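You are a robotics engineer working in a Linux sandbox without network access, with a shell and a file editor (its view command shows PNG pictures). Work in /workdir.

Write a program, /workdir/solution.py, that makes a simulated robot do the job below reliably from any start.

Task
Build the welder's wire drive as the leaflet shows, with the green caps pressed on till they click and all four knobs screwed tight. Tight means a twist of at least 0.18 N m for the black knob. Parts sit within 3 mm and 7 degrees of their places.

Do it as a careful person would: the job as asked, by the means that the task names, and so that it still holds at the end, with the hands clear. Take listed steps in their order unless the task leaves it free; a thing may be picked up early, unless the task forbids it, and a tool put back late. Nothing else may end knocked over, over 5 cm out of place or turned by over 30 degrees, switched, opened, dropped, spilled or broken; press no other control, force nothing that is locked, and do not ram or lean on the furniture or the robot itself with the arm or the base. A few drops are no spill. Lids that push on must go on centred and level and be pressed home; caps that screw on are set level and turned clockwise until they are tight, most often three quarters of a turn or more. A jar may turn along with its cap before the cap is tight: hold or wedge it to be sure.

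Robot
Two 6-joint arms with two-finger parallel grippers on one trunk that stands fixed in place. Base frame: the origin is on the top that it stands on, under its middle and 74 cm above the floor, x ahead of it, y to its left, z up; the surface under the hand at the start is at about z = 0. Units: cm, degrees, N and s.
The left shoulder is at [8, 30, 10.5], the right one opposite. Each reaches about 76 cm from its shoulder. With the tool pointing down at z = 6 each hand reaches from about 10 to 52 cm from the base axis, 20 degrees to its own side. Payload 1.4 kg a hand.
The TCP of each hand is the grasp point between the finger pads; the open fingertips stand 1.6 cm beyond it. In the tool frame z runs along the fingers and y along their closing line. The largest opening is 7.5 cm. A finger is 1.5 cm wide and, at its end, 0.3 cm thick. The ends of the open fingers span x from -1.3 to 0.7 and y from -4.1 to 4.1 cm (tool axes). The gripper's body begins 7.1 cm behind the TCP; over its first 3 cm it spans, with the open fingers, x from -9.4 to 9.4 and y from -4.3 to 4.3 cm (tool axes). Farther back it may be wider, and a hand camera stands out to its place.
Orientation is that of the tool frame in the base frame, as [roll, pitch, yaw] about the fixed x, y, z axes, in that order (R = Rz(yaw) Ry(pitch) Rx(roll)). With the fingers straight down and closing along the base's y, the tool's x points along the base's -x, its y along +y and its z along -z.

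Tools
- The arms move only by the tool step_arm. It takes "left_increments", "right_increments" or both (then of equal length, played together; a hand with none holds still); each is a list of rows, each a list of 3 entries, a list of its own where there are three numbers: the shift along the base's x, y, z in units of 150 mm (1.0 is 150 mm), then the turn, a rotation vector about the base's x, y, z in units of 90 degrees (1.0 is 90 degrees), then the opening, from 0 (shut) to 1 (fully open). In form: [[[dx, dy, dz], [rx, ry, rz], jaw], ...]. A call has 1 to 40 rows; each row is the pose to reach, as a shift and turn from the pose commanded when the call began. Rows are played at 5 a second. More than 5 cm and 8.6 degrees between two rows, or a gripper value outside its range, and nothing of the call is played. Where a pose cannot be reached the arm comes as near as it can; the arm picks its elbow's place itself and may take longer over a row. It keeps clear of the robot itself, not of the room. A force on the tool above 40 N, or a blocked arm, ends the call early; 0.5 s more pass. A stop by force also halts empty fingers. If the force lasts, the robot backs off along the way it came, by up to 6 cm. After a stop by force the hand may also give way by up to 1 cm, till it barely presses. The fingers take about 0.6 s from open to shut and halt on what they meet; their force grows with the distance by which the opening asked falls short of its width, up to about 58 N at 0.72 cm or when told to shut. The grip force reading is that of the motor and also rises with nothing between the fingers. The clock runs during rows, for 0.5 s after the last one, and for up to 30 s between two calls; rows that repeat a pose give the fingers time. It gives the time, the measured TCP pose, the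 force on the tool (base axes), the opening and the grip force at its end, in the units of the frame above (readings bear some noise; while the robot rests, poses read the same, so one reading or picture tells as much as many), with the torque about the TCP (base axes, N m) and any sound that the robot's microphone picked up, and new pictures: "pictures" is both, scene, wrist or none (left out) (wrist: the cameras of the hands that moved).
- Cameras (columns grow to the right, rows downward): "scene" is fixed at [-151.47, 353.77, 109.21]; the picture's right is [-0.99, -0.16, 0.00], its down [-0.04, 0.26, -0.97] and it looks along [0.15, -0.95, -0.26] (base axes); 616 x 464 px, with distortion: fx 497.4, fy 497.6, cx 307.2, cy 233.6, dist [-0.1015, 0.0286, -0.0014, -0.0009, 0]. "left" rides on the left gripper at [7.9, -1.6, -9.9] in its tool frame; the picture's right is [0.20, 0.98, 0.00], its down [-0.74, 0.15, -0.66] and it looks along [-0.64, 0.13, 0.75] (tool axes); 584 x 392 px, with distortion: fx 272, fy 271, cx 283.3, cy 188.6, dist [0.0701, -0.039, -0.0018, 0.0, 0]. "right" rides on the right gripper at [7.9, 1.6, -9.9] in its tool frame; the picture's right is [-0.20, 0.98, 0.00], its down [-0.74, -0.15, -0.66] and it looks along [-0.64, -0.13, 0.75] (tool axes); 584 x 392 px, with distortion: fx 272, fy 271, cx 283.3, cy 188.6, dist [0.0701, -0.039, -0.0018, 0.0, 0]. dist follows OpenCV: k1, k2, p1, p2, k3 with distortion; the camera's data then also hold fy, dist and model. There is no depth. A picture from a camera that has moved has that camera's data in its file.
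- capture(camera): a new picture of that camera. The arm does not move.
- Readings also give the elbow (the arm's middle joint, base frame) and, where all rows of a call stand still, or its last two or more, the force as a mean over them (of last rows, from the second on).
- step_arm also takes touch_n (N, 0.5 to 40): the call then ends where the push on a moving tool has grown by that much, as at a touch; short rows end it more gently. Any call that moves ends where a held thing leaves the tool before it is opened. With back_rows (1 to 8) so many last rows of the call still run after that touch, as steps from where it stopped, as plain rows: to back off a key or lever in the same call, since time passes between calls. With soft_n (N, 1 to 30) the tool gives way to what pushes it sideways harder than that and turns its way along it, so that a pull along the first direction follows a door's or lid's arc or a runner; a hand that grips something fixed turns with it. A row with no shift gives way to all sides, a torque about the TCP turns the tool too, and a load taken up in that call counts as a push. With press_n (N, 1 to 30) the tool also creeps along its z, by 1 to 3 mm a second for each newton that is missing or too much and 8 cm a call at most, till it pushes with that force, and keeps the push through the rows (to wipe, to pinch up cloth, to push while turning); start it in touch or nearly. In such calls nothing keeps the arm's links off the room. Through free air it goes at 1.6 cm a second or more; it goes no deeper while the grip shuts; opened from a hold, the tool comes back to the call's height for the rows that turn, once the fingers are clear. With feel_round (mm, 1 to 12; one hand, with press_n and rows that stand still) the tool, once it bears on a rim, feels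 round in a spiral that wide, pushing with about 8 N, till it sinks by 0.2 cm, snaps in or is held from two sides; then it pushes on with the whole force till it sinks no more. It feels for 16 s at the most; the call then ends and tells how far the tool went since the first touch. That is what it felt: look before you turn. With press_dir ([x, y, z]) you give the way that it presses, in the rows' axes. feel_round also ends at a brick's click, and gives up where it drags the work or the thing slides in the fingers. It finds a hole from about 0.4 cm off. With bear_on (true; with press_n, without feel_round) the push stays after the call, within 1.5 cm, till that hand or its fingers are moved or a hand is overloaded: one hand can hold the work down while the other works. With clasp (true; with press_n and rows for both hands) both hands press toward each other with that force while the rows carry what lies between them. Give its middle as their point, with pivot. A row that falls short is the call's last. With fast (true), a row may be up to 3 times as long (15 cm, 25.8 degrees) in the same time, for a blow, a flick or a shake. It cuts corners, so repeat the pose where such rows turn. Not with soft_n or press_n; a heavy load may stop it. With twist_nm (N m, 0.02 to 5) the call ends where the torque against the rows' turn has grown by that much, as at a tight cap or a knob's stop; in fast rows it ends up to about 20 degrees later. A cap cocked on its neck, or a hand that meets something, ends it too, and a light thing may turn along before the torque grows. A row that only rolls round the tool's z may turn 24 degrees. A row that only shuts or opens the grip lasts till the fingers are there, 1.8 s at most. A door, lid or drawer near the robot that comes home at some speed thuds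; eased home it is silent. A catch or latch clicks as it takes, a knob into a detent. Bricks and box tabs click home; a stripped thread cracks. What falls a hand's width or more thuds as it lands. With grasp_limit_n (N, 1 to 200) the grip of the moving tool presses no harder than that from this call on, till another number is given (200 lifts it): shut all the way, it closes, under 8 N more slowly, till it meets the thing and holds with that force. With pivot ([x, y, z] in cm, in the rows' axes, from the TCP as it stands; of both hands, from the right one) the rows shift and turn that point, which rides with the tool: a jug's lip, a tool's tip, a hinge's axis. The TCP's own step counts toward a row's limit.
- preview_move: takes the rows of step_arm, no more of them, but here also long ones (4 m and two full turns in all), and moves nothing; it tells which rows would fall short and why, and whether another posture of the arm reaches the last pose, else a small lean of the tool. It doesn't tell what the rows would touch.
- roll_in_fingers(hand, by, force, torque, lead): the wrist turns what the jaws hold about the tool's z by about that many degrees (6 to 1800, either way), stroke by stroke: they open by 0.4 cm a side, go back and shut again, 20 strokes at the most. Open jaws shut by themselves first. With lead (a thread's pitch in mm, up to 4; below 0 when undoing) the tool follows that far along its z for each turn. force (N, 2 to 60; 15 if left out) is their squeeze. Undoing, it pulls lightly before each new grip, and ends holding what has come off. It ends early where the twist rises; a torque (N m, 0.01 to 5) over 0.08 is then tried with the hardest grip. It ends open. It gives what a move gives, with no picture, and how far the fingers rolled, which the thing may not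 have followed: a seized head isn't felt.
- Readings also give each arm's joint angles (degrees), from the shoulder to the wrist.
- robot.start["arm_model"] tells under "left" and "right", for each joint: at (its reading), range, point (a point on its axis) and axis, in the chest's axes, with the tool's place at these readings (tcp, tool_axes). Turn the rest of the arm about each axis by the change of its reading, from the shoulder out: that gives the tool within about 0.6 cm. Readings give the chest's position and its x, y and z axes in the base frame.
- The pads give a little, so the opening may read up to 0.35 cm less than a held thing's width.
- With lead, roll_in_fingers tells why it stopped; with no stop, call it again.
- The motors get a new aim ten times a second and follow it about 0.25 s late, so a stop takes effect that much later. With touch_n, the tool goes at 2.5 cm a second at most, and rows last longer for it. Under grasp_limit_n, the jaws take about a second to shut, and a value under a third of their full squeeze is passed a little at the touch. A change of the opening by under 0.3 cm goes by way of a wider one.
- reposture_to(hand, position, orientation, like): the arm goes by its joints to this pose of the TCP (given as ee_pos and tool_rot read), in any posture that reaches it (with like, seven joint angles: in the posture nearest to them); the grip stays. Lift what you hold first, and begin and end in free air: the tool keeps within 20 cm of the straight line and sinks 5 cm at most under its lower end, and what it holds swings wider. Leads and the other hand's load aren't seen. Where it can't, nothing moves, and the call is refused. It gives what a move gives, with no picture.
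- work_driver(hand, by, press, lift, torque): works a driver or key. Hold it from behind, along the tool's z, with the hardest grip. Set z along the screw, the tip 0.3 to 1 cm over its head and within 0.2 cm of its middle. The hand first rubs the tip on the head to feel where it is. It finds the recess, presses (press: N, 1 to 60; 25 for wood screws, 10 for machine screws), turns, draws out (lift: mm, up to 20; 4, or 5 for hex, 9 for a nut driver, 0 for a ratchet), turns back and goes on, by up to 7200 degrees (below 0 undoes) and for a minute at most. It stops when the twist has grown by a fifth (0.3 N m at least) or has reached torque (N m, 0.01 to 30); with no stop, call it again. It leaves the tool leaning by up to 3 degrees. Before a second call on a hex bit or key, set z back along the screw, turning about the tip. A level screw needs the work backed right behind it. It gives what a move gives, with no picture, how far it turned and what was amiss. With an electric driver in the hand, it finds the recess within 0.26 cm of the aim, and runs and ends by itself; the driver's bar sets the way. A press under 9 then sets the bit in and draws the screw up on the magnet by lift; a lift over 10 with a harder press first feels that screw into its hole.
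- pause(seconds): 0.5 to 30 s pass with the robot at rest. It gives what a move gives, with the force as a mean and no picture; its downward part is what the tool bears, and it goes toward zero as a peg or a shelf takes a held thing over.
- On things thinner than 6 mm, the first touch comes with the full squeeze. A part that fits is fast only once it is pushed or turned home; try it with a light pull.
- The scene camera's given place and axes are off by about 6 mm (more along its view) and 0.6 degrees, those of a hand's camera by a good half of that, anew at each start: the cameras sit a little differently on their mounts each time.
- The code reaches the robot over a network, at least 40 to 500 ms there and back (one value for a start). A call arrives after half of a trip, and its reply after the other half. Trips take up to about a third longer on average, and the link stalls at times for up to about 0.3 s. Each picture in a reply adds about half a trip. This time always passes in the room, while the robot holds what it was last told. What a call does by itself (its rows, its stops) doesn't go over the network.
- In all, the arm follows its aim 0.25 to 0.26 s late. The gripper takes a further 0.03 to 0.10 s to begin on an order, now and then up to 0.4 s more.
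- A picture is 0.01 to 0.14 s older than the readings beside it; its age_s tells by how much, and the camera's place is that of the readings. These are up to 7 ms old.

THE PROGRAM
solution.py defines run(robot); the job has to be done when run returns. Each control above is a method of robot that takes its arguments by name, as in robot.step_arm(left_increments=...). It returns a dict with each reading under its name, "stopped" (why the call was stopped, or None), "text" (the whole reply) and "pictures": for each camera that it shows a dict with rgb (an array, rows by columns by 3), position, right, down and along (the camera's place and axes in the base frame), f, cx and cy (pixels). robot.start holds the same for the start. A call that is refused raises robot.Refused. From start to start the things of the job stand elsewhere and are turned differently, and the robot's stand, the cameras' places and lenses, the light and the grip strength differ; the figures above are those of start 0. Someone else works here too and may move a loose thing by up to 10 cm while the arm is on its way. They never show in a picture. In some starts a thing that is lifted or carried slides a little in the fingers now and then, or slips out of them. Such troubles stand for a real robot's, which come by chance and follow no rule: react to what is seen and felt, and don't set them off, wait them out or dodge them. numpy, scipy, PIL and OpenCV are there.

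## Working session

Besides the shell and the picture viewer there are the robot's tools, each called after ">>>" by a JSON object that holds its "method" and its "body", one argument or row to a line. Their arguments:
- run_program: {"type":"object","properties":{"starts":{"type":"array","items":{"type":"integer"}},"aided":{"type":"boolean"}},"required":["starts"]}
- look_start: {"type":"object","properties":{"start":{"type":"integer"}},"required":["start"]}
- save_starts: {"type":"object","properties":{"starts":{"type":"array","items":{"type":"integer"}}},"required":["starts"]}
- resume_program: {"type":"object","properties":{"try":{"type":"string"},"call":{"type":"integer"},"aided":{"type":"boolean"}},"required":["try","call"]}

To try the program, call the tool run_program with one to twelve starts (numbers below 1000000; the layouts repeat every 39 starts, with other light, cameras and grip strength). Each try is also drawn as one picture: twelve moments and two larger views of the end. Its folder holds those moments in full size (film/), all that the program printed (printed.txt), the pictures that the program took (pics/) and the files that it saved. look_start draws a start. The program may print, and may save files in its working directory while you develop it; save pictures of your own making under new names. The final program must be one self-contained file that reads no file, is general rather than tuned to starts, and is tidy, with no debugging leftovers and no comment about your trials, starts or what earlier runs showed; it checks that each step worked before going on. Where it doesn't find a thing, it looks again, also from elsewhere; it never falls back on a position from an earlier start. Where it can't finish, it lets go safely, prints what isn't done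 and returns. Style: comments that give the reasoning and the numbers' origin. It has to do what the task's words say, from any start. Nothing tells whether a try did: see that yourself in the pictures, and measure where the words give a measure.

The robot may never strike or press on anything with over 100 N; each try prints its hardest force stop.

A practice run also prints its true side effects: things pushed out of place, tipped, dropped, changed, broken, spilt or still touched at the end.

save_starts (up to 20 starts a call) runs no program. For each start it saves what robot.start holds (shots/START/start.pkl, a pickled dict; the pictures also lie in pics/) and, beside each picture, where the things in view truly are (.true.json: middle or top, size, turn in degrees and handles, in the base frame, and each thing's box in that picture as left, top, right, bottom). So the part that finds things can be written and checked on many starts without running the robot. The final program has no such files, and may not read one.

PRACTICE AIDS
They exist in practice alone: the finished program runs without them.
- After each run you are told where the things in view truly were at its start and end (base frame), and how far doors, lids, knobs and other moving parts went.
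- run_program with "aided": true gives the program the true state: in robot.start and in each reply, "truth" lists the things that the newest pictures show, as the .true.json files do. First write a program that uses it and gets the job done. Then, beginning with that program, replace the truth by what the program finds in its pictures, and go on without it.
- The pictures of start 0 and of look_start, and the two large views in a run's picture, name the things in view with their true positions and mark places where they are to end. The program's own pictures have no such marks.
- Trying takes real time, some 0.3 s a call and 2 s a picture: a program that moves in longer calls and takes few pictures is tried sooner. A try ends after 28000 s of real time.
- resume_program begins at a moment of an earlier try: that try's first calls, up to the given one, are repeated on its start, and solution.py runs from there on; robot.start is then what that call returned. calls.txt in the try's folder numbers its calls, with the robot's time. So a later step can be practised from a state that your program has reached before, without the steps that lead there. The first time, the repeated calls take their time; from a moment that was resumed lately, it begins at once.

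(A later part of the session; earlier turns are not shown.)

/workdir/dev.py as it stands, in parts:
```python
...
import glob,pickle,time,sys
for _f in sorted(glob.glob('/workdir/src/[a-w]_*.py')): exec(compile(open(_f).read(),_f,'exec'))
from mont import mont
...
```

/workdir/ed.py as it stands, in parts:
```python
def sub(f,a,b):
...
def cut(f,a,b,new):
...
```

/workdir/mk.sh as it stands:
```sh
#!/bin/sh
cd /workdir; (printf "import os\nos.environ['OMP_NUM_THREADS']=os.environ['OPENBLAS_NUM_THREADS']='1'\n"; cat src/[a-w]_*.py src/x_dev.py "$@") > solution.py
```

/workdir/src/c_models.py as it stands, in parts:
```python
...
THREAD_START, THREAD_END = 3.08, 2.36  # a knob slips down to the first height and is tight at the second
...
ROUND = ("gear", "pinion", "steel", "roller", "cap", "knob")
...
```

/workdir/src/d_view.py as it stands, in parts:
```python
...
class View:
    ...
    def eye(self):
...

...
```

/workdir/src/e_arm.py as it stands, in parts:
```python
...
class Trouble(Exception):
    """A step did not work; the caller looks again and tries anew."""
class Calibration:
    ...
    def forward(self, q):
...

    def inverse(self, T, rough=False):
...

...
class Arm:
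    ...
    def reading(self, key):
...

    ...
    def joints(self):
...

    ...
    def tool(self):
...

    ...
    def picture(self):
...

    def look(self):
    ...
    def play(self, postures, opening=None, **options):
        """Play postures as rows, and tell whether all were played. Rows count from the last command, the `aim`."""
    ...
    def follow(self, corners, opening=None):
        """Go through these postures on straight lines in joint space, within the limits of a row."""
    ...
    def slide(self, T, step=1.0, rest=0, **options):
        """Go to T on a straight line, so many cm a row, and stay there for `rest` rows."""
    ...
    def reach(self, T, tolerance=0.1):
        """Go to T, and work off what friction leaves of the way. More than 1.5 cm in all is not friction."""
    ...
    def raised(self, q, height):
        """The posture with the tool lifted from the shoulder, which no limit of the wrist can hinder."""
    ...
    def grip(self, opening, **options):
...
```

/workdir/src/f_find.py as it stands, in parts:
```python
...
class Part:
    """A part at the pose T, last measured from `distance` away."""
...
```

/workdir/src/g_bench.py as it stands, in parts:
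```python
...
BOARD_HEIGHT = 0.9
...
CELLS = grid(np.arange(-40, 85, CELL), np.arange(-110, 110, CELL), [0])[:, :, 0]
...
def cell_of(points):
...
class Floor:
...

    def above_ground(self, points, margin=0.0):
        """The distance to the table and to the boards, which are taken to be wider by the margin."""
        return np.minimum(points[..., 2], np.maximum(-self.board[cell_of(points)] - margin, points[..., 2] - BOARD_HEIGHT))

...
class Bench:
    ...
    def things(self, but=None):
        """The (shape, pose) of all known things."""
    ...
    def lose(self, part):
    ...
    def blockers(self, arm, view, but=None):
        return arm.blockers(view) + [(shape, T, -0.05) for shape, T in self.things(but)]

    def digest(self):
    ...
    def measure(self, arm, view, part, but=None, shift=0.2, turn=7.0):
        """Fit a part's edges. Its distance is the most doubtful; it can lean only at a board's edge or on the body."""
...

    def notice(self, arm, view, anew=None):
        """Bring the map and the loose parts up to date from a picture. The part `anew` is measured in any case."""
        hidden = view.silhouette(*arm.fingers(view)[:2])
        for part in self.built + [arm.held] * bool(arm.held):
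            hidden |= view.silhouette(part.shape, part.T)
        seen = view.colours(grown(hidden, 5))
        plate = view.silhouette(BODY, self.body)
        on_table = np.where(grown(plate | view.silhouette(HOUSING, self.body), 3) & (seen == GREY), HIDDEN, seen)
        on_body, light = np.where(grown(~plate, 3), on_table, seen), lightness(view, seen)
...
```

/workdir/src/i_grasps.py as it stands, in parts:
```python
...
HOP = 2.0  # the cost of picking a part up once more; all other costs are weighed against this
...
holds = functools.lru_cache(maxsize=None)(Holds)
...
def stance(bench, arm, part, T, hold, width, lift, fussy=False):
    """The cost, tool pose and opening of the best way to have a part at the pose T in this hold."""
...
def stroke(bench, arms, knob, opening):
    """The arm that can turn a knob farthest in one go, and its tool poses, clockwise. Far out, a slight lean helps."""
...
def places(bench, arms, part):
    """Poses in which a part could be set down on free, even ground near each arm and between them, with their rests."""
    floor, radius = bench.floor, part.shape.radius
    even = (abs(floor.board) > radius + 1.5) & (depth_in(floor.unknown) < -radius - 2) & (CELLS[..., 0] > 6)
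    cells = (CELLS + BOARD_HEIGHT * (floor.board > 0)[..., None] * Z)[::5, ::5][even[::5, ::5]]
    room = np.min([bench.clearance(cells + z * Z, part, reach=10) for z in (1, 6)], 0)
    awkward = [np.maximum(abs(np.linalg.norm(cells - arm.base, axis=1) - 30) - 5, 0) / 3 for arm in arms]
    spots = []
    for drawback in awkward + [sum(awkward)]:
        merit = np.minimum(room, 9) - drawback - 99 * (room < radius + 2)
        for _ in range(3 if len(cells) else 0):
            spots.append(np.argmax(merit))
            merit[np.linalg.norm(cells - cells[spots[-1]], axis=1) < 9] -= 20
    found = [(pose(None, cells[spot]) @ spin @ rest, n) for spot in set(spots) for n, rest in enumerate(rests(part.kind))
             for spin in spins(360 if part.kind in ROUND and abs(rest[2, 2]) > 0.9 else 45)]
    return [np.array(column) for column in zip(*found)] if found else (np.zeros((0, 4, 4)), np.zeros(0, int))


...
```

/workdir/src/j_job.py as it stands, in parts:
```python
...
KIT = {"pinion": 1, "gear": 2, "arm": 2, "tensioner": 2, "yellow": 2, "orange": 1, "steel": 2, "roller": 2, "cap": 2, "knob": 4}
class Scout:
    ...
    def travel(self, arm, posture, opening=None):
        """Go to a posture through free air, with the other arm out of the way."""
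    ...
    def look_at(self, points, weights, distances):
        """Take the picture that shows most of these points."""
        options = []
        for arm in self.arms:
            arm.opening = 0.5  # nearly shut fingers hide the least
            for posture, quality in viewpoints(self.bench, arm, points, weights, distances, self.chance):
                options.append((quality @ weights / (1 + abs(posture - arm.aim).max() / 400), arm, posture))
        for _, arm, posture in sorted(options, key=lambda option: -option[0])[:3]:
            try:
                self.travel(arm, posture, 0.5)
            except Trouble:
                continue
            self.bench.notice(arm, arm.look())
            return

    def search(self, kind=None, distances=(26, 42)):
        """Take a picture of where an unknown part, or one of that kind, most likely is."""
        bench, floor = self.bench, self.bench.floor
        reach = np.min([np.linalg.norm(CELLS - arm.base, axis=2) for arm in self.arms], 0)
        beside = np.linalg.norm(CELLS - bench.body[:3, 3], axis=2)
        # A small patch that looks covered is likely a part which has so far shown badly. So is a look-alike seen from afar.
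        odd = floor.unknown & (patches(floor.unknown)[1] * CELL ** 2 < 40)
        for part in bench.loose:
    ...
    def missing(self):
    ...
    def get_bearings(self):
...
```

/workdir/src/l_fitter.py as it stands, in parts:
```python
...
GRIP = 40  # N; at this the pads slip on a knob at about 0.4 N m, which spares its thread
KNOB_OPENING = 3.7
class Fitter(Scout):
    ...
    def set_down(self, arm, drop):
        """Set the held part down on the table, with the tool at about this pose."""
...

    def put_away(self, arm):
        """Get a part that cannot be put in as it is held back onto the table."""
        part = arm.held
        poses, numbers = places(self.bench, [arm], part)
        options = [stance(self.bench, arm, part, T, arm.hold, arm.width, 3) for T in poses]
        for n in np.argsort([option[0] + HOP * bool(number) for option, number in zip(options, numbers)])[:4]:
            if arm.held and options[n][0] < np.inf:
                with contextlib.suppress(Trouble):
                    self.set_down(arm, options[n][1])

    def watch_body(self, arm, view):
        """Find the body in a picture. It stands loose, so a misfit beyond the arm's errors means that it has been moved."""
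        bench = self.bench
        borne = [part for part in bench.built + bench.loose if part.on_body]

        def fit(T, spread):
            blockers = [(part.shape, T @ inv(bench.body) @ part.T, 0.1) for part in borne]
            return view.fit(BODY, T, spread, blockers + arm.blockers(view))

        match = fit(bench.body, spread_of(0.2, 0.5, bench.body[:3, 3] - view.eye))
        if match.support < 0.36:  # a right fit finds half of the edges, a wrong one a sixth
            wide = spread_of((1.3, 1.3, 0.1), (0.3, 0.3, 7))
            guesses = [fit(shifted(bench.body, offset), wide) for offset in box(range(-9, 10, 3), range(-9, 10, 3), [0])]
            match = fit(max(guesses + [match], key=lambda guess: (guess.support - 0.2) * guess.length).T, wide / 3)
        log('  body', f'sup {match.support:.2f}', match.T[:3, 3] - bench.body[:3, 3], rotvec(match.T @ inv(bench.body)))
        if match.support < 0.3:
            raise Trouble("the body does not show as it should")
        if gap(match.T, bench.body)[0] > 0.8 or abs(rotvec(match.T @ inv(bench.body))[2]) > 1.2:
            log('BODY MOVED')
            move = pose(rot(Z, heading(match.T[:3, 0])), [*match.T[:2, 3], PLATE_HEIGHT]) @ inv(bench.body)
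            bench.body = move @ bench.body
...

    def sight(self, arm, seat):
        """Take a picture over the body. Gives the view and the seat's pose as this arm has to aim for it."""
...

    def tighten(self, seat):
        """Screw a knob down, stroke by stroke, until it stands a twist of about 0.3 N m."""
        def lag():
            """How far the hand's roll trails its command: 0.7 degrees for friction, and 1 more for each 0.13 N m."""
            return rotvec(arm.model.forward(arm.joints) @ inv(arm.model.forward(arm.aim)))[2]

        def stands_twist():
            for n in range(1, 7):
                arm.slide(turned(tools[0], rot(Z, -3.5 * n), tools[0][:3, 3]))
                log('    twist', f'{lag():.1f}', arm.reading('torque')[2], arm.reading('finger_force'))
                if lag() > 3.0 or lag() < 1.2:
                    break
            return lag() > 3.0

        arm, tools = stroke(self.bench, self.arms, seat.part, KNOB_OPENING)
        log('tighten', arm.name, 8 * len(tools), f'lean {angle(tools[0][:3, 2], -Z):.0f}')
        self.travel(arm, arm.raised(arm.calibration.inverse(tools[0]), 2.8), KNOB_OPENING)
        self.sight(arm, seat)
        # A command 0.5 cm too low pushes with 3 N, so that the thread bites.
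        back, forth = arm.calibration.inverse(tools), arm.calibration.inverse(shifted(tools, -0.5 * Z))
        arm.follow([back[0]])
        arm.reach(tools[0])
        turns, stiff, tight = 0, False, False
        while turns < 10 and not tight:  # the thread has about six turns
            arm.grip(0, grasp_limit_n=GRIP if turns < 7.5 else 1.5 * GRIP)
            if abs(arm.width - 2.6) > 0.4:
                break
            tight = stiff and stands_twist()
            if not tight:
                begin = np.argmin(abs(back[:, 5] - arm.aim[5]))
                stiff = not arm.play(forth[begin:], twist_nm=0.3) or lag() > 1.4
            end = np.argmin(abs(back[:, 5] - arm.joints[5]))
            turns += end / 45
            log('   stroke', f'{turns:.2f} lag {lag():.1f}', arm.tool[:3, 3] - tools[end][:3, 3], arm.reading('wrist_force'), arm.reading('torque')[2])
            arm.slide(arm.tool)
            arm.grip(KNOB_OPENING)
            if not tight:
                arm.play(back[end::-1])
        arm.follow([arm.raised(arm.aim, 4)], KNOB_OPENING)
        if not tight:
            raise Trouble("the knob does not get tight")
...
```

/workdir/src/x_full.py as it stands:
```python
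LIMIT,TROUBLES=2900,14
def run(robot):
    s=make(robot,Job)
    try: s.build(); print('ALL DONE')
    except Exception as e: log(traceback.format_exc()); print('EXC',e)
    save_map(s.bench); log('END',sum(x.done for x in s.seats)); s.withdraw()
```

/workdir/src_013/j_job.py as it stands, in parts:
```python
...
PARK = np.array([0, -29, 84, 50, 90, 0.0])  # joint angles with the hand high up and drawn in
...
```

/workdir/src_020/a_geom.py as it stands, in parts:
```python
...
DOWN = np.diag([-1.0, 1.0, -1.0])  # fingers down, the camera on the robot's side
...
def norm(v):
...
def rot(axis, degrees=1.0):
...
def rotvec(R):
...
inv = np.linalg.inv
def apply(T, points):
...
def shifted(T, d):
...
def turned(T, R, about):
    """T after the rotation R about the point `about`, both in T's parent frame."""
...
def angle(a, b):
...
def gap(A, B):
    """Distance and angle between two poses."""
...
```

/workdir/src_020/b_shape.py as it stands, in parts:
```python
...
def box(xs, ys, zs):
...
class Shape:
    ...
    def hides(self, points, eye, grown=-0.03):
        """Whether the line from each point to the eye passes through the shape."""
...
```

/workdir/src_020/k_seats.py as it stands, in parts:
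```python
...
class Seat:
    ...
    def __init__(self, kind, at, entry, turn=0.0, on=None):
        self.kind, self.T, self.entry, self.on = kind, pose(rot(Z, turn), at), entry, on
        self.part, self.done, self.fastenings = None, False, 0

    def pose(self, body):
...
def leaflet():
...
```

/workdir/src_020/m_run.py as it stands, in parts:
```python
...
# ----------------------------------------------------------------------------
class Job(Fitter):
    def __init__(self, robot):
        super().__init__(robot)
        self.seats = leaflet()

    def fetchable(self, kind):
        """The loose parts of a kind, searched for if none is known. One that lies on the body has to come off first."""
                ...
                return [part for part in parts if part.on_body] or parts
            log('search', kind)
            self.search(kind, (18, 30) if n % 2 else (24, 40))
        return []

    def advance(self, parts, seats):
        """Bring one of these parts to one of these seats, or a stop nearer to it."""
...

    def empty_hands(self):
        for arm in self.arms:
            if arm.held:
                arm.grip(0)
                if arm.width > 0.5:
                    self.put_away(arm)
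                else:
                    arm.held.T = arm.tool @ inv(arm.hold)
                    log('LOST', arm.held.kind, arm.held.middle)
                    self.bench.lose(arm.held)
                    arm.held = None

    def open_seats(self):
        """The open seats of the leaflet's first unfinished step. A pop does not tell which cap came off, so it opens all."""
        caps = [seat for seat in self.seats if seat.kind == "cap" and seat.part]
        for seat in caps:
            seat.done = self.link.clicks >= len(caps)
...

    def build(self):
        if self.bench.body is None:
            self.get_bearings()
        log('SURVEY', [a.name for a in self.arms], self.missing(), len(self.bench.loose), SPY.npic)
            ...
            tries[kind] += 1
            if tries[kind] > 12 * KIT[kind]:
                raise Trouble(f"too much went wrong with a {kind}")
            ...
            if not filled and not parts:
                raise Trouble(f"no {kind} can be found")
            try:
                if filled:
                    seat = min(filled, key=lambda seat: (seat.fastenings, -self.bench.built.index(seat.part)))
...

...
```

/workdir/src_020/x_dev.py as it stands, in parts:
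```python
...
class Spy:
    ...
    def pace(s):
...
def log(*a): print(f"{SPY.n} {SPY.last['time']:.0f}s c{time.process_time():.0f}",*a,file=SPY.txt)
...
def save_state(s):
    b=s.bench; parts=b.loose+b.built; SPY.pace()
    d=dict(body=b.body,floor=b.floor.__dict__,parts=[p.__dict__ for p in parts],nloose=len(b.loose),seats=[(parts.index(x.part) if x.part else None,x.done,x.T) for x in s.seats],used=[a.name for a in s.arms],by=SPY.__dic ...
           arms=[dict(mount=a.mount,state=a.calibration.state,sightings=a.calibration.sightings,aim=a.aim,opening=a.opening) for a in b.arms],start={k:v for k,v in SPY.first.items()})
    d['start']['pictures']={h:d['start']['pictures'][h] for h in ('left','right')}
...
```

```bash
cd /workdir && awk '$1>=728 && $1<=768' runs/020_start24/log.txt | grep -v -E "down|twist" | cut -c1-150 | head -14; grep -h TROUBLE runs/020*/log.txt | cut -d' ' -f5- | cut -c1-60 | sort | uniq -c | sort -rn; grep -n "steel does not" runs/020_start6/log.txt
```

```text
729 1240s c66 approach knob [22.15 21.81  1.86] 0 right cost 3.8 lean 15 score 16.2 [0.25 0.2 ] False TRUE [-0.03 -0.09 -0.06] tilt 0 yaw -27.0
735 1248s c66   at grasp [-0.04 -0.06  0.06]
738 1251s c66   hold w 2.52 sup 0.61 0.62 [ 0.11 -0.02 -0.06] [-0.26 -0.49  0.23]
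738 1251s c66 fit_in cost 0.9 lean 15 [ 31.   2. 108.  67. 105. -89.]
740 1258s c66   hold w 2.52 sup 0.59 0.59 [-0.   -0.01  0.01] [ 0.22 -0.03 -0.85]
740 1258s c66   body sup 0.52 [ 0.   -0.16  0.  ] [ 0.18 -0.12 -0.03]
740 1258s c66   part [-0.13  0.39  0.61] tilt 2.6 TRUE [-0.06 -0.14  0.01] tilt 2 yaw 135.0
744 1262s c66   above [-0.   -0.02  0.97]
746 1265s c66     rub 0.60 0.32 [ 0.32 -0.28  0.  ] [ 0.55 -0.67  0.03] [-0.6, 1.3, 4.3]
747 1266s c66     rub 0.53 -0.02 [-0.01 -0.07  0.  ] [ 0.4  -2.39  0.21] [1.1, 0.1, 4.2]
748 1268s c66     rub 0.63 0.57 [ 0.28 -0.51 -0.02] [ 1.   -1.83  0.2 ] [-1.8, 1.1, 1.8]
749 1269s c66     rub 0.44 -0.10 [ 0.11 -0.07 -0.03] [ 0.46 -2.14 -0.36] [-1.8, -4.3, 2.2]
750 1271s c66     rub 0.60 0.27 [ 0.16 -0.31 -0.03] [ 0.83 -2.25  0.11] [0.2, 1.1, 4.2]
751 1272s c66     rub 0.58 0.03 [ 0.16 -0.09 -0.03] [ 0.11 -1.47 -0.28] [-2.5, -3.0, 1.1]
     14 there is no way to take the yellow
     13 the cap does not go in
      9 the right arm was stopped on its way: None
      5 the fingers missed the gear
      3 the yellow is not where it was
      3 the fingers missed the orange
      3 if s.last['time']-s.r.start['time']>LIMIT or open('log.txt')
      2 the orange is not where it was
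      2 the fingers missed the roller
      2 no free way for the right arm
      1 the steel does not go in
      1 the right arm was stopped on its way: stopped in row 7 (righ
      1 the right arm was stopped on its way: stopped in row 34 (rig
      1 the right arm was stopped on its way: stopped in row 14 (rig
      1 the knob is not where it was
      1 the fingers missed the yellow
      1 the fingers missed the arm
      1 the arm is not where it was
      1 step_arm was refused: row 6 steps farther than a row can; no
      1 no free way for the left arm
259:438 671s c50 TROUBLE the steel does not go in
```

```bash
cd /workdir && cat > t51.py <<'EOF'
import sys,glob,re,numpy as np
N=0
for f in sorted(sum((glob.glob(f'runs/{a}/log.txt') for a in sys.argv[1:]),[])):
    prev=''
    for l in open(f):
        w=l.split()
        if len(w)<4: continue
        if w[3]=='approach': kind=w[4]
        if w[3]=='hold':
            v=[np.array(x.split(),float) for x in re.findall(r'\[(.*?)\]',l)]; N+=1
            if prev in('fit_in','hold') and (np.linalg.norm(v[0])>.15 or np.linalg.norm(v[1][:2])>4) or prev=='at' and (np.linalg.norm(v[0])>.45 or np.linalg.norm(v[1][:2])>8): print(f.split('/')[1],kind,prev,l.strip()[:120])
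        if 'thud' in l or ('left the tool' in l): print(f.split('/')[1],l[:140].strip())
        prev=w[3]
print(N)
EOF
python t51.py '013*' '016*' '020*'; sed -n 225,262p runs/020_start6/log.txt | grep -v -E "rub|hold" | cut -c1-140
```

```text
013_start9 knob fit_in 231 614s c33   hold w 2.57 sup 0.49 [ 0.11  0.01 -0.13] [ 0.52  0.97 -1.23]
016_start0 cap fit_in 598 963s c70   hold w 1.49 sup 0.71 0.71 [ 0.04  0.02 -0.02] [-0.14 -4.23 -0.07]
016_start19 pinion at 108 281s c25   hold w 2.08 sup 0.63 0.64 [-0.02  0.03  0.22] [-1.4  11.12 -2.27]
016_start19 yellow hold 386 734s c48   hold w 3.89 sup 0.60 0.60 [ 0.1  -0.    0.01] [-1.16  7.36  0.34]
016_start3 yellow at 320 544s c44   hold w 3.89 sup 0.61 0.61 [ 0.47 -0.05 -0.32] [ 1.71 -1.86  3.41]
016_start3 yellow hold 322 548s c44   hold w 3.89 sup 0.60 0.61 [ 0.12 -0.05 -0.17] [-0.94 -0.49 -0.8 ]
016_start3 cap at 564 919s c62   hold w 1.49 sup 0.53 0.60 [-0.22 -0.02 -0.1 ] [ 0.09 16.07 -2.31]
016_start3 867 1523s c73    >> stopped in row 24 (right hand): the held thing left the tool; the commanded pose is now the measured one |
016_start3 965 1755s c76    >> stopped in row 13 (right hand): the held thing left the tool; the commanded pose is now the measured one |
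016_start4 yellow hold 305 494s c31   hold w 3.91 sup 0.59 0.59 [-0.09 -0.05  0.16] [0.01 1.24 0.8 ]
016_start4 orange at 344 544s c33   hold w 1.13 sup 0.17 0.55 [-0.54 -0.01 -0.51] [ 0.82  1.16 -0.06]
016_start4 steel at 409 631s c38   hold w 3.61 sup 0.58 0.57 [-0.38 -0.09  0.39] [-0.45 -3.76 -1.32]
016_start4 steel fit_in 411 635s c38   hold w 3.61 sup 0.62 0.63 [ 0.26  0.03 -0.17] [-0.48  0.72  0.21]
016_start4 knob fit_in 802 1379s c58   hold w 2.55 sup 0.54 0.53 [ 0.11  0.   -0.13] [0.39 1.03 3.96]
020_start1 tensioner fit_in 242 412s c32   hold w 1.52 sup 0.49 0.50 [ 0.1  -0.02  0.12] [-0.03 -0.16 -0.03]
020_start1 yellow fit_in 347 589s c49   hold w 1.12 sup 0.48 0.50 [ 0.08 -0.03  0.17] [-0.07 -0.08 -0.28]
020_start19 655 1189s c71    >> stopped in row 15 (right hand): the held thing left the tool; the commanded pose is now the measured one |
020_start19 666 1205s c71    >> stopped in row 7 (right hand): the held thing left the tool; the commanded pose is now the measured one |
020_start2 steel at 388 609s c51   hold w 3.54 sup 0.58 0.58 [ 0.25  0.01 -0.51] [ 1.86 -0.37  2.38]
020_start2 steel at 433 672s c54   hold w 3.60 sup 0.55 0.56 [ 0.15  0.   -0.62] [ 1.3  -0.57  1.66]
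020_start6 roller at 578 882s c66   hold w 2.83 sup 0.74 0.75 [ 0.5   0.05 -0.23] [ 0.26 -0.19 -0.58]
020_start6 937 1646s c84    >> stopped in row 18 (left hand): the held thing left the tool; the commanded pose is now the measured one |
020_start6 954 1670s c84    >> stopped in row 17 (left hand): the held thing left the tool; the commanded pose is now the measured one |
020_start6 965 1685s c84    >> stopped in row 10 (left hand): the held thing left the tool; the commanded pose is now the measured one |
020_start6 971 1696s c84    >> stopped in row 18 (left hand): the held thing left the tool; the commanded pose is now the measured one |
020_start7 orange hold 418 682s c60   hold w 2.89 sup 0.60 0.65 [ 0.14  0.04 -0.08] [0.92 0.03 0.51]
020_start9 cap at 478 680s c50   hold w 1.49 sup 0.70 0.74 [ 0.21  0.04 -0.5 ] [ 0.48 -0.12 -0.26]
020_start9 cap fit_in 499 718s c52   hold w 1.49 sup 0.55 0.70 [-0.    0.01 -0.02] [-0.37  5.64  0.81]
020_start9 cap fit_in 1061 1575s c69   hold w 1.49 sup 0.59 0.69 [ 0.07 -0.01 -0.13] [-0.39  6.67  0.72]
020_start9 cap fit_in 1159 1724s c72   hold w 1.49 sup 0.51 0.63 [ 0.02 -0.01 -0.04] [-1.18  5.25  1.37]
020_start9 cap at 1249 1850s c75   hold w 1.49 sup 0.61 0.69 [ 0.37 -0.01 -0.33] [-0.56  4.12  0.41]
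020_start9 cap fit_in 1343 1984s c78   hold w 1.49 sup 0.62 0.78 [-0.04 -0.01  0.03] [ 0.18  6.08 -0.31]
020_start9 cap at 1434 2121s c81   hold w 1.49 sup 0.58 0.67 [ 0.27  0.01 -0.65] [0.09 3.15 0.93]
020_start9 cap fit_in 1530 2253s c85   hold w 1.49 sup 0.46 0.57 [ 0.43  0.05 -0.69] [0.48 9.79 1.57]
1067
408 632s c49   felt [ 0.31 -0.19  1.05] [0.3, -4.5, 0.8] [-1.06 -0.18 -0.11]
410 634s c49   down -0.15 [ 0.22 -0.4  -0.01] [1.2, -1.5, 0.2]
411 634s c49   body sup 0.49 [0.11 0.1  0.06] [0.07 0.11 0.13]
411 634s c50   part [ 0.09 -0.35  0.05] tilt 1.0 TRUE [-0.11  0.44  0.43] tilt 1 yaw 65.0
414 636s c50   body sup 0.53 [-0.01  0.08  0.08] [ 0.06  0.06 -0.23]
414 636s c50   part [0.12 0.1  3.83] tilt 0.4 TRUE [-0.03  0.4   0.45] tilt 1 yaw 65.0
419 642s c50   above [ 0.01 -0.02  2.86]
420 643s c50   down 1.66 [ 0.01 -0.07  2.01] [1.5, -1.9, 3.7]
421 644s c50   down 0.46 [ 0.01 -0.09  1.89] [2.1, -3.1, 11.5]
433 666s c50   felt [-0.18 -0.64  1.15] [-0.6, 2.4, -2.0] [-0.04 -1.2   0.1 ]
435 668s c50   down -0.05 [ 0.03 -0.51  0.16] [0.3, -0.1, 0.1]
436 668s c50   body sup 0.53 [0.03 0.03 0.01] [-0.01  0.27  0.16]
436 668s c50   part [ 0.02 -0.43  0.22] tilt 1.0 TRUE [-0.12  0.44  0.46] tilt 2 yaw 65.0
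438 671s c50 TROUBLE the steel does not go in
443 683s c50   set down [ 7.94 53.9  -0.12] [-0.05 -0.08 -0.07] [-0.5, 0.1, 1.4]
447 688s c50 STATE 687.8
```

```bash
cd /workdir && cat > e1.py <<'EOF'
from ed import *
cut('l_fitter.py','    def tighten(self, seat):',None,'''    def tighten(self, seat):
        """Screw a knob down, stroke by stroke, until it stands a twist of about 0.3 N m."""
        def twist():
            """The hand's roll trails its command by 0.7 degrees for friction, and by 1 more for each 0.13 N m."""
            return 0.13 * (rotvec(arm.model.forward(arm.joints) @ inv(arm.model.forward(arm.aim)))[2] - 0.7)

        def try_twist():
            """The greatest twist in a few small steps, none of which can add more than 0.2 N m."""
            greatest = 0
            for n in range(1, 7):
                if greatest < 0.29:
                    arm.slide(turned(tools[0], rot(Z, -3.5 * n), tools[0][:3, 3]))
                    log('    twist', f'{twist():.2f}', arm.reading('torque')[2], arm.reading('finger_force'))
                    greatest = max(greatest, twist())
            return greatest

        arm, tools = stroke(self.bench, self.arms, seat.part, KNOB_OPENING)
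        log('tighten', arm.name, 8 * len(tools), f'lean {angle(tools[0][:3, 2], -Z):.0f}')
        self.travel(arm, arm.raised(arm.calibration.inverse(tools[0]), 2.8), KNOB_OPENING)
        self.sight(arm, seat)
        # A command 0.5 cm too low pushes with 3 N, so that the thread bites.
        back, forth = arm.calibration.inverse(tools), arm.calibration.inverse(shifted(tools, -0.5 * Z))
        arm.follow([back[0]])
        arm.reach(tools[0])
        stiff = 0  # how many grips in a row have met resistance
        for _ in range(6 + 8 * 45 // len(tools)):  # the thread has six turns, and a turn has 45 rows
            arm.grip(0, grasp_limit_n=1.5 * GRIP if stiff or seat.turns > 7 else GRIP)
            if abs(arm.width - 2.6) > 0.4:
                break
            if stiff:
                greatest = try_twist()
                seat.done = greatest > (0.29 if stiff < 3 else 0.22)  # a weak grip may slip before the higher mark
                stiff = (stiff + 1) * (greatest > 0.15)
            else:
                stiff = not arm.play(forth, twist_nm=0.27) or twist() > 0.09
            end = np.argmin(abs(back[:, 5] - arm.joints[5]))
            seat.turns += end / 45
            log('   stroke', f'{seat.turns:.2f} lag {twist():.2f}', arm.tool[:3, 3] - tools[end][:3, 3], arm.reading('wrist_force'), arm.reading('torque')[2])
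            arm.slide(arm.tool)
            arm.grip(KNOB_OPENING)
            if seat.done and seat.turns > 3:
                break
            if seat.done:  # stuck this early it is cocked, so it is turned back for a new start
                log('COCKED')
                arm.play(back[end:])
                arm.grip(0)
                seat.done, seat.turns, stiff, end = False, 0, 0, -1
            arm.play(back[end::-1])
        arm.grip(KNOB_OPENING)
        arm.follow([arm.raised(arm.aim, 4)])
        if not seat.done:
            raise Trouble("the knob does not get tight")
        seat.part.T = shifted(seat.part.T, (THREAD_END - THREAD_START) * Z)
''')
sub('k_seats.py','self.part, self.done, self.fastenings = None, False, 0','self.part, self.done, self.fastenings, self.turns = None, False, 0, 0.0')
cut('l_fitter.py','    def put_away(self, arm):','    def watch_body','''    def put_away(self, arm):
        """Get a part that cannot be put in as it is held back onto the table; at worst askew, with the fingers straight down."""
        part, options = arm.held, []
        for T, rest in zip(*places(self.bench, [arm], part)):
            for hold, drawback in (arm.hold, HOP * bool(rest)), (pose(DOWN, 3.5 * Z), 5 * HOP):
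                cost, drop, _ = stance(self.bench, arm, part, T, hold, arm.width, 3)
                options.append((cost + drawback, drop))
        for cost, drop in sorted(options, key=lambda option: option[0])[:8]:
            if arm.held and cost < np.inf:
                with contextlib.suppress(Trouble):
                    self.set_down(arm, drop)

''')
sub('m_run.py','tries[kind] > 12 * KIT[kind]','tries[kind] > 10 + 10 * KIT[kind]')
sub('i_grasps.py','(CELLS[..., 0] > 6)','(CELLS[..., 0] > 10)')
EOF
python e1.py; grep -E "approach orange|TROUBLE|at grasp" runs/020_start7/log.txt | awk '$1>=330 && $1<=420' | cut -c1-170
```

```text
336 558s c40   at grasp [ 0.07 -0.04  0.05]
353 581s c43 approach orange [ 48.66 -25.48   0.97] 1 right cost 19.0 lean 175 score 4.2 [  2.22 153.39] True TRUE [-0.4   0.1  -0.37] tilt 90 yaw 94.0
355 584s c44 approach orange [ 48.82 -25.37   0.83] 1 right cost 9.6 lean 42 score 1.1 [0.33 8.44] True TRUE [-0.56 -0.02 -0.23] tilt 90 yaw 94.0
358 588s c44   at grasp [ 0.04 -0.04  0.01]
361 593s c44 TROUBLE the fingers missed the orange
363 596s c45 approach orange [ 48.65 -25.26   0.99] 1 right cost 14.4 lean 32 score 2.0 [0.33 4.92] True TRUE [ 0.02  0.08 -0.39] tilt 90 yaw 91.0
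366 600s c45   at grasp [-0.09 -0.01  0.01]
369 605s c45 TROUBLE the fingers missed the orange
371 608s c46 TROUBLE the orange is not where it was
375 617s c50 approach orange [ 48.41 -25.31   1.19] 1 right cost 26.2 lean 10 score 3.4 [ 0.5  14.84] True TRUE [ 0.26  0.04 -0.59] tilt 90 yaw 89.0
377 621s c52 approach orange [ 48.93 -25.27   0.52] 1 right cost 26.0 lean 30 score 4.7 [ 0.64 14.82] True TRUE [-0.27 -0.02  0.08] tilt 90 yaw 89.0
379 624s c53 approach orange [ 48.47 -25.3    1.18] 1 right cost 26.0 lean 9 score 4.9 [ 0.58 14.36] True TRUE [ 0.2   0.03 -0.58] tilt 90 yaw 89.0
381 628s c55 approach orange [ 48.4  -25.11   1.21] 1 right cost 26.1 lean 18 score 5.3 [0.23 1.52] True TRUE [ 0.27 -0.16 -0.61] tilt 90 yaw 89.0
386 634s c55   at grasp [ 0.04 -0.1   0.06]
389 639s c55 TROUBLE the fingers missed the orange
391 642s c57 approach orange [ 49.29 -24.79   0.58] 1 right cost 31.2 lean 30 score 5.6 [ 0.87 13.5 ] True TRUE [-0.2   0.08  0.02] tilt 90 yaw 87.0
393 645s c58 approach orange [ 49.17 -24.91   0.66] 1 right cost 29.9 lean 22 score 6.1 [0.19 0.84] True TRUE [-0.09  0.21 -0.06] tilt 90 yaw 87.0
397 651s c58   at grasp [-0.03  0.06  0.01]
410 670s c59 approach orange [ 39.85 -27.71   1.49] 1 right cost 12.7 lean 30 score 3.9 [0.2  1.98] True TRUE [0.02 0.13 0.01] tilt 90 yaw 2.0
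413 674s c59   at grasp [-0.03 -0.01 -0.11]
```

```bash
cd /workdir && python t47.py 020_start7 363 381 | cut -c1-130
```

```text
363
    orange1 1.7 fill 0.84 spill 0.00 sup 0.49 len 7.4 at [ 48.79 -25.33   0.62] tilt 2
    orange1 0.1 fill 0.83 spill 0.02 sup 0.44 len 7.6 at [ 49.13 -25.31   0.85] tilt 2
    orange0 -1.9 fill 0.70 spill 0.01 sup 0.35 len 8.4 at [ 48.   -25.22   0.95] tilt 5
    orange1 -6.8 fill 0.76 spill 0.02 sup 0.22 len 7.5 at [ 49.14 -25.29   0.78] tilt 4
381
    orange1 4.8 fill 0.90 spill 0.00 sup 0.58 len 7.3 at [ 48.58 -25.17   0.86] tilt 3
    orange0 4.4 fill 0.92 spill 0.02 sup 0.48 len 7.2 at [ 48.49 -25.14   0.93] tilt 6
    orange0 0.6 fill 0.78 spill 0.04 sup 0.44 len 7.0 at [ 48.19 -25.06   1.73] tilt 25
    orange0 0.4 fill 0.77 spill 0.03 sup 0.42 len 7.8 at [ 48.21 -25.11   1.7 ] tilt 25
```

View /workdir/pics/m.png

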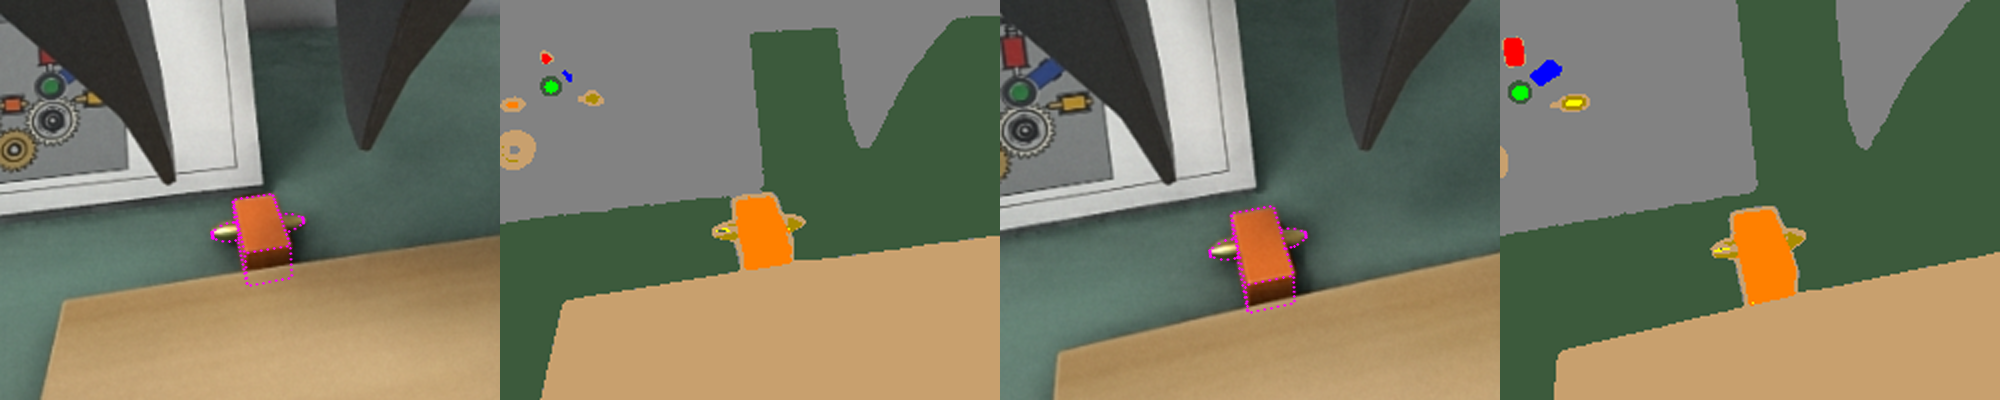

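```bash
cd /workdir && cat > e1.py <<'EOF'
from ed import *
sub('g_bench.py','''    def above_ground(self''','''    def hides(self, points, eye, margin):
        """Whether a board, taken to be wider by the margin, lies between each point and the eye."""
        crossing = points + (eye - points) * (BOARD_HEIGHT - points[:, 2:]) / (eye[2] - points[:, 2:])
        return (points[:, 2] < BOARD_HEIGHT) & (self.board[cell_of(points)] < 1) & (self.board[cell_of(crossing)] > -margin)

    def above_ground(self''')
sub('g_bench.py','''[(shape, T, -0.05) for shape, T in self.things(but)]
''','''[(shape, T, -0.05) for shape, T in self.things(but)] + [(self.floor, np.eye(4), 0.2)]
''')
sub('g_bench.py','''    def notice(self''','''    def comb_plate(self, arm, view, kind):
        """A grey part that has fallen on the plate does not stand out from it, so try its edges all over the plate."""
        matches = [self.measure(arm, view, Part(kind, self.body @ pose(None, spot)), shift=0.7, turn=12)
                   for spot in box(range(-7, 8, 2), range(-9, 10, 2), [0.8])]
        match = max(matches, key=lambda match: (match.support - 0.3) * match.length
                    * all(gap(match.T, part.T)[0] > 0.9 for part in self.built + self.loose))
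        log('  comb', kind, f'{match.support:.2f}', apply(inv(self.body), match.T[:3, 3]))
        if match.support > 0.45 and all(gap(match.T, part.T)[0] > 0.9 for part in self.built + self.loose):
            self.loose.append(Part(kind, match.T))

    def notice(self''')
sub('j_job.py','''        """Take the picture that shows most of these points."""''','''        """Take the picture that shows most of these points. Gives the arm that took it, if any could."""''')
sub('j_job.py','''            self.bench.notice(arm, arm.look())
            return
''','''            self.bench.notice(arm, arm.look())
            return arm
        return None

    def search_plate(self, kind):
        points = apply(self.bench.body, box(range(-6, 7, 3), range(-9, 10, 3), [1]))
        arm = self.look_at(points, self.chance.uniform(size=len(points)), (20, 30))
        if arm and kind in ROUND and kind in self.missing():
            self.bench.comb_plate(arm, arm.view, kind)
''')
sub('m_run.py','''            self.search(kind, (18, 30) if n % 2 else (24, 40))
''','''            if n % 5 == 2:
                self.search_plate(kind)
            else:
                self.search(kind, (18, 30) if n % 2 else (24, 40))
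''')
cut('m_run.py','    def empty_hands','    def open_seats','''    def empty_hands(self):
        """Put down what a hand still holds. If it has slipped out, the search for it begins below the hand."""
        for arm in self.arms:
            if arm.held:
                arm.grip(0)
            if arm.held and arm.width > 0.5:
                self.put_away(arm)
            if arm.held and arm.width > 0.5:
                raise Trouble(f"the {arm.held.kind} cannot be put down")
            if arm.held:
                arm.held.T = arm.tool @ inv(arm.hold)
                log('LOST', arm.held.kind, arm.held.middle)
                self.bench.lose(arm.held)
                arm.held = None

''')
sub('l_fitter.py','''            if arm.held and cost < np.inf:''','''            if arm.held and arm.width > 0.5 and cost < np.inf:''')
cut('m_run.py','    def build(self):',None,'''    def work_on(self, seats):
        """Fasten a part that sits in one of these seats, or else bring one nearer."""
        self.empty_hands()
        kind, filled = seats[0].kind, [seat for seat in seats if seat.part]
        if filled:
            seat = min(filled, key=lambda seat: (seat.fastenings, -self.bench.built.index(seat.part)))
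            seat.fastenings += 1
            (self.press_home if kind == "cap" else self.tighten)(seat)
        else:
            self.advance(self.fetchable(kind), seats)

    def build(self):
        if self.bench.body is None:
            self.get_bearings()
        log('SURVEY', [a.name for a in self.arms], self.missing(), len(self.bench.loose), SPY.npic)
        tries = {kind: 10 + 10 * count for kind, count in KIT.items()}
        while seats := self.open_seats():
            save_state(self)
            kind = seats[0].kind
            tries[kind] -= 1
            if tries[kind] < 0 or self.searches > 150:
                raise Trouble(f"the {kind} gives too much trouble")
            try:
                self.work_on(seats)
            except SETBACKS as trouble:
                log('TROUBLE', trouble if isinstance(trouble, Trouble) else traceback.format_exc())
                self.setback = trouble

    def withdraw(self):
        with contextlib.suppress(*SETBACKS):
            self.empty_hands()
        for arm in self.bench.arms * 2:
            with contextlib.suppress(*SETBACKS):
                if abs(arm.joints - PARK).max() > 5:
                    self.travel(arm, PARK)


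def run(robot):
    job = Job(robot)
    try:
        job.build()
    except SETBACKS as trouble:
        print(f"Giving up, since {trouble}. The last setback: {job.setback}.")
    job.withdraw()
    undone = [seat.kind for seat in job.seats if not seat.done]
    print(f"Not built in or not fastened: {', '.join(undone)}." if undone else "The wire drive is built.")
''')
sub('m_run.py','''        self.seats = leaflet()
''','''        self.seats, self.searches, self.setback = leaflet(), 0, None
''')
sub('m_run.py','''            log('search', kind)
''','''            log('search', kind)
            self.searches += 1
''')
sub('m_run.py','''        return []

    def advance''','''        raise Trouble(f"no {kind} can be found")

    def advance''')
sub('m_run.py','''class Job(Fitter):''','''SETBACKS = (Trouble, ValueError, IndexError, cv2.error)  # an odd picture can leave a fit with nothing to work on


class Job(Fitter):''')
sub('x_dev.py',"    b=s.bench; parts=b.loose+b.built; SPY.pace()\n","    b=s.bench; parts=b.loose+b.built; SPY.pace()\n    if any(a.held for a in b.arms): return\n")
EOF
python e1.py; python t47.py 020_start7 353 363 375 381 | cut -c1-130 | awk '/^[0-9]/{n=0} n++<3'; cat > mkfinal.py <<'EOF'
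import glob,re
s=''.join(open(f).read() for f in sorted(glob.glob('/workdir/src/[a-w]_*.py')))
s=s.replace('''        if self.bench.body is None:
            self.get_bearings()''','        self.get_bearings()')
s=''.join(l for l in s.splitlines(True) if not re.match(r'\s*(log\(|SPY\.|save_state\()',l))
open('/workdir/final.py','w').write(open('/workdir/head.txt').read()+s); compile(s,'f','exec'); print(len(s.splitlines()),'lines')
EOF
cat > head.txt <<'EOF'
"""Build the welder's wire drive.

The hand cameras find the drive's body, and its known shape calibrates each arm. They then map the table and find
the parts. In the leaflet's order each part is picked up, passed on or set upright by way of the table where need
be, measured in the fingers, lowered into its seat and checked in a picture. Caps are pressed until they click and
knobs are turned until they stand the twist. After any setback the robot looks again and plans anew.
"""
EOF
python mkfinal.py; ./mk.sh src/x_full.py; cp -r src src_022; df -h /workdir | tail -1; du -sh runs
```

```text
353
    orange1 4.2 fill 0.95 spill 0.05 sup 0.53 len 6.7 at [ 48.66 -25.48   0.97] tilt 27
    orange1 3.3 fill 0.79 spill 0.00 sup 0.61 len 6.0 at [ 48.22 -25.51   0.78] tilt 2
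363
    orange1 3.5 fill 0.84 spill 0.00 sup 0.59 len 6.0 at [ 48.8  -25.33   0.62] tilt 2
    orange0 0.2 fill 0.73 spill 0.01 sup 0.44 len 6.5 at [ 48.19 -25.24   0.83] tilt 6
375
    orange1 4.0 fill 0.86 spill 0.00 sup 0.58 len 6.4 at [ 48.59 -25.35   0.79] tilt 3
    orange1 2.8 fill 0.94 spill 0.00 sup 0.51 len 6.1 at [ 48.4  -25.31   1.19] tilt 15
381
    orange1 5.7 fill 0.91 spill 0.00 sup 0.63 len 6.3 at [ 48.63 -25.19   0.79] tilt 3
    orange0 3.3 fill 0.86 spill 0.01 sup 0.49 len 7.1 at [ 48.09 -25.13   1.39] tilt 46
2096 lines
/dev/vda        252G  6.3G   75G   8% /
4.4G	runs
```

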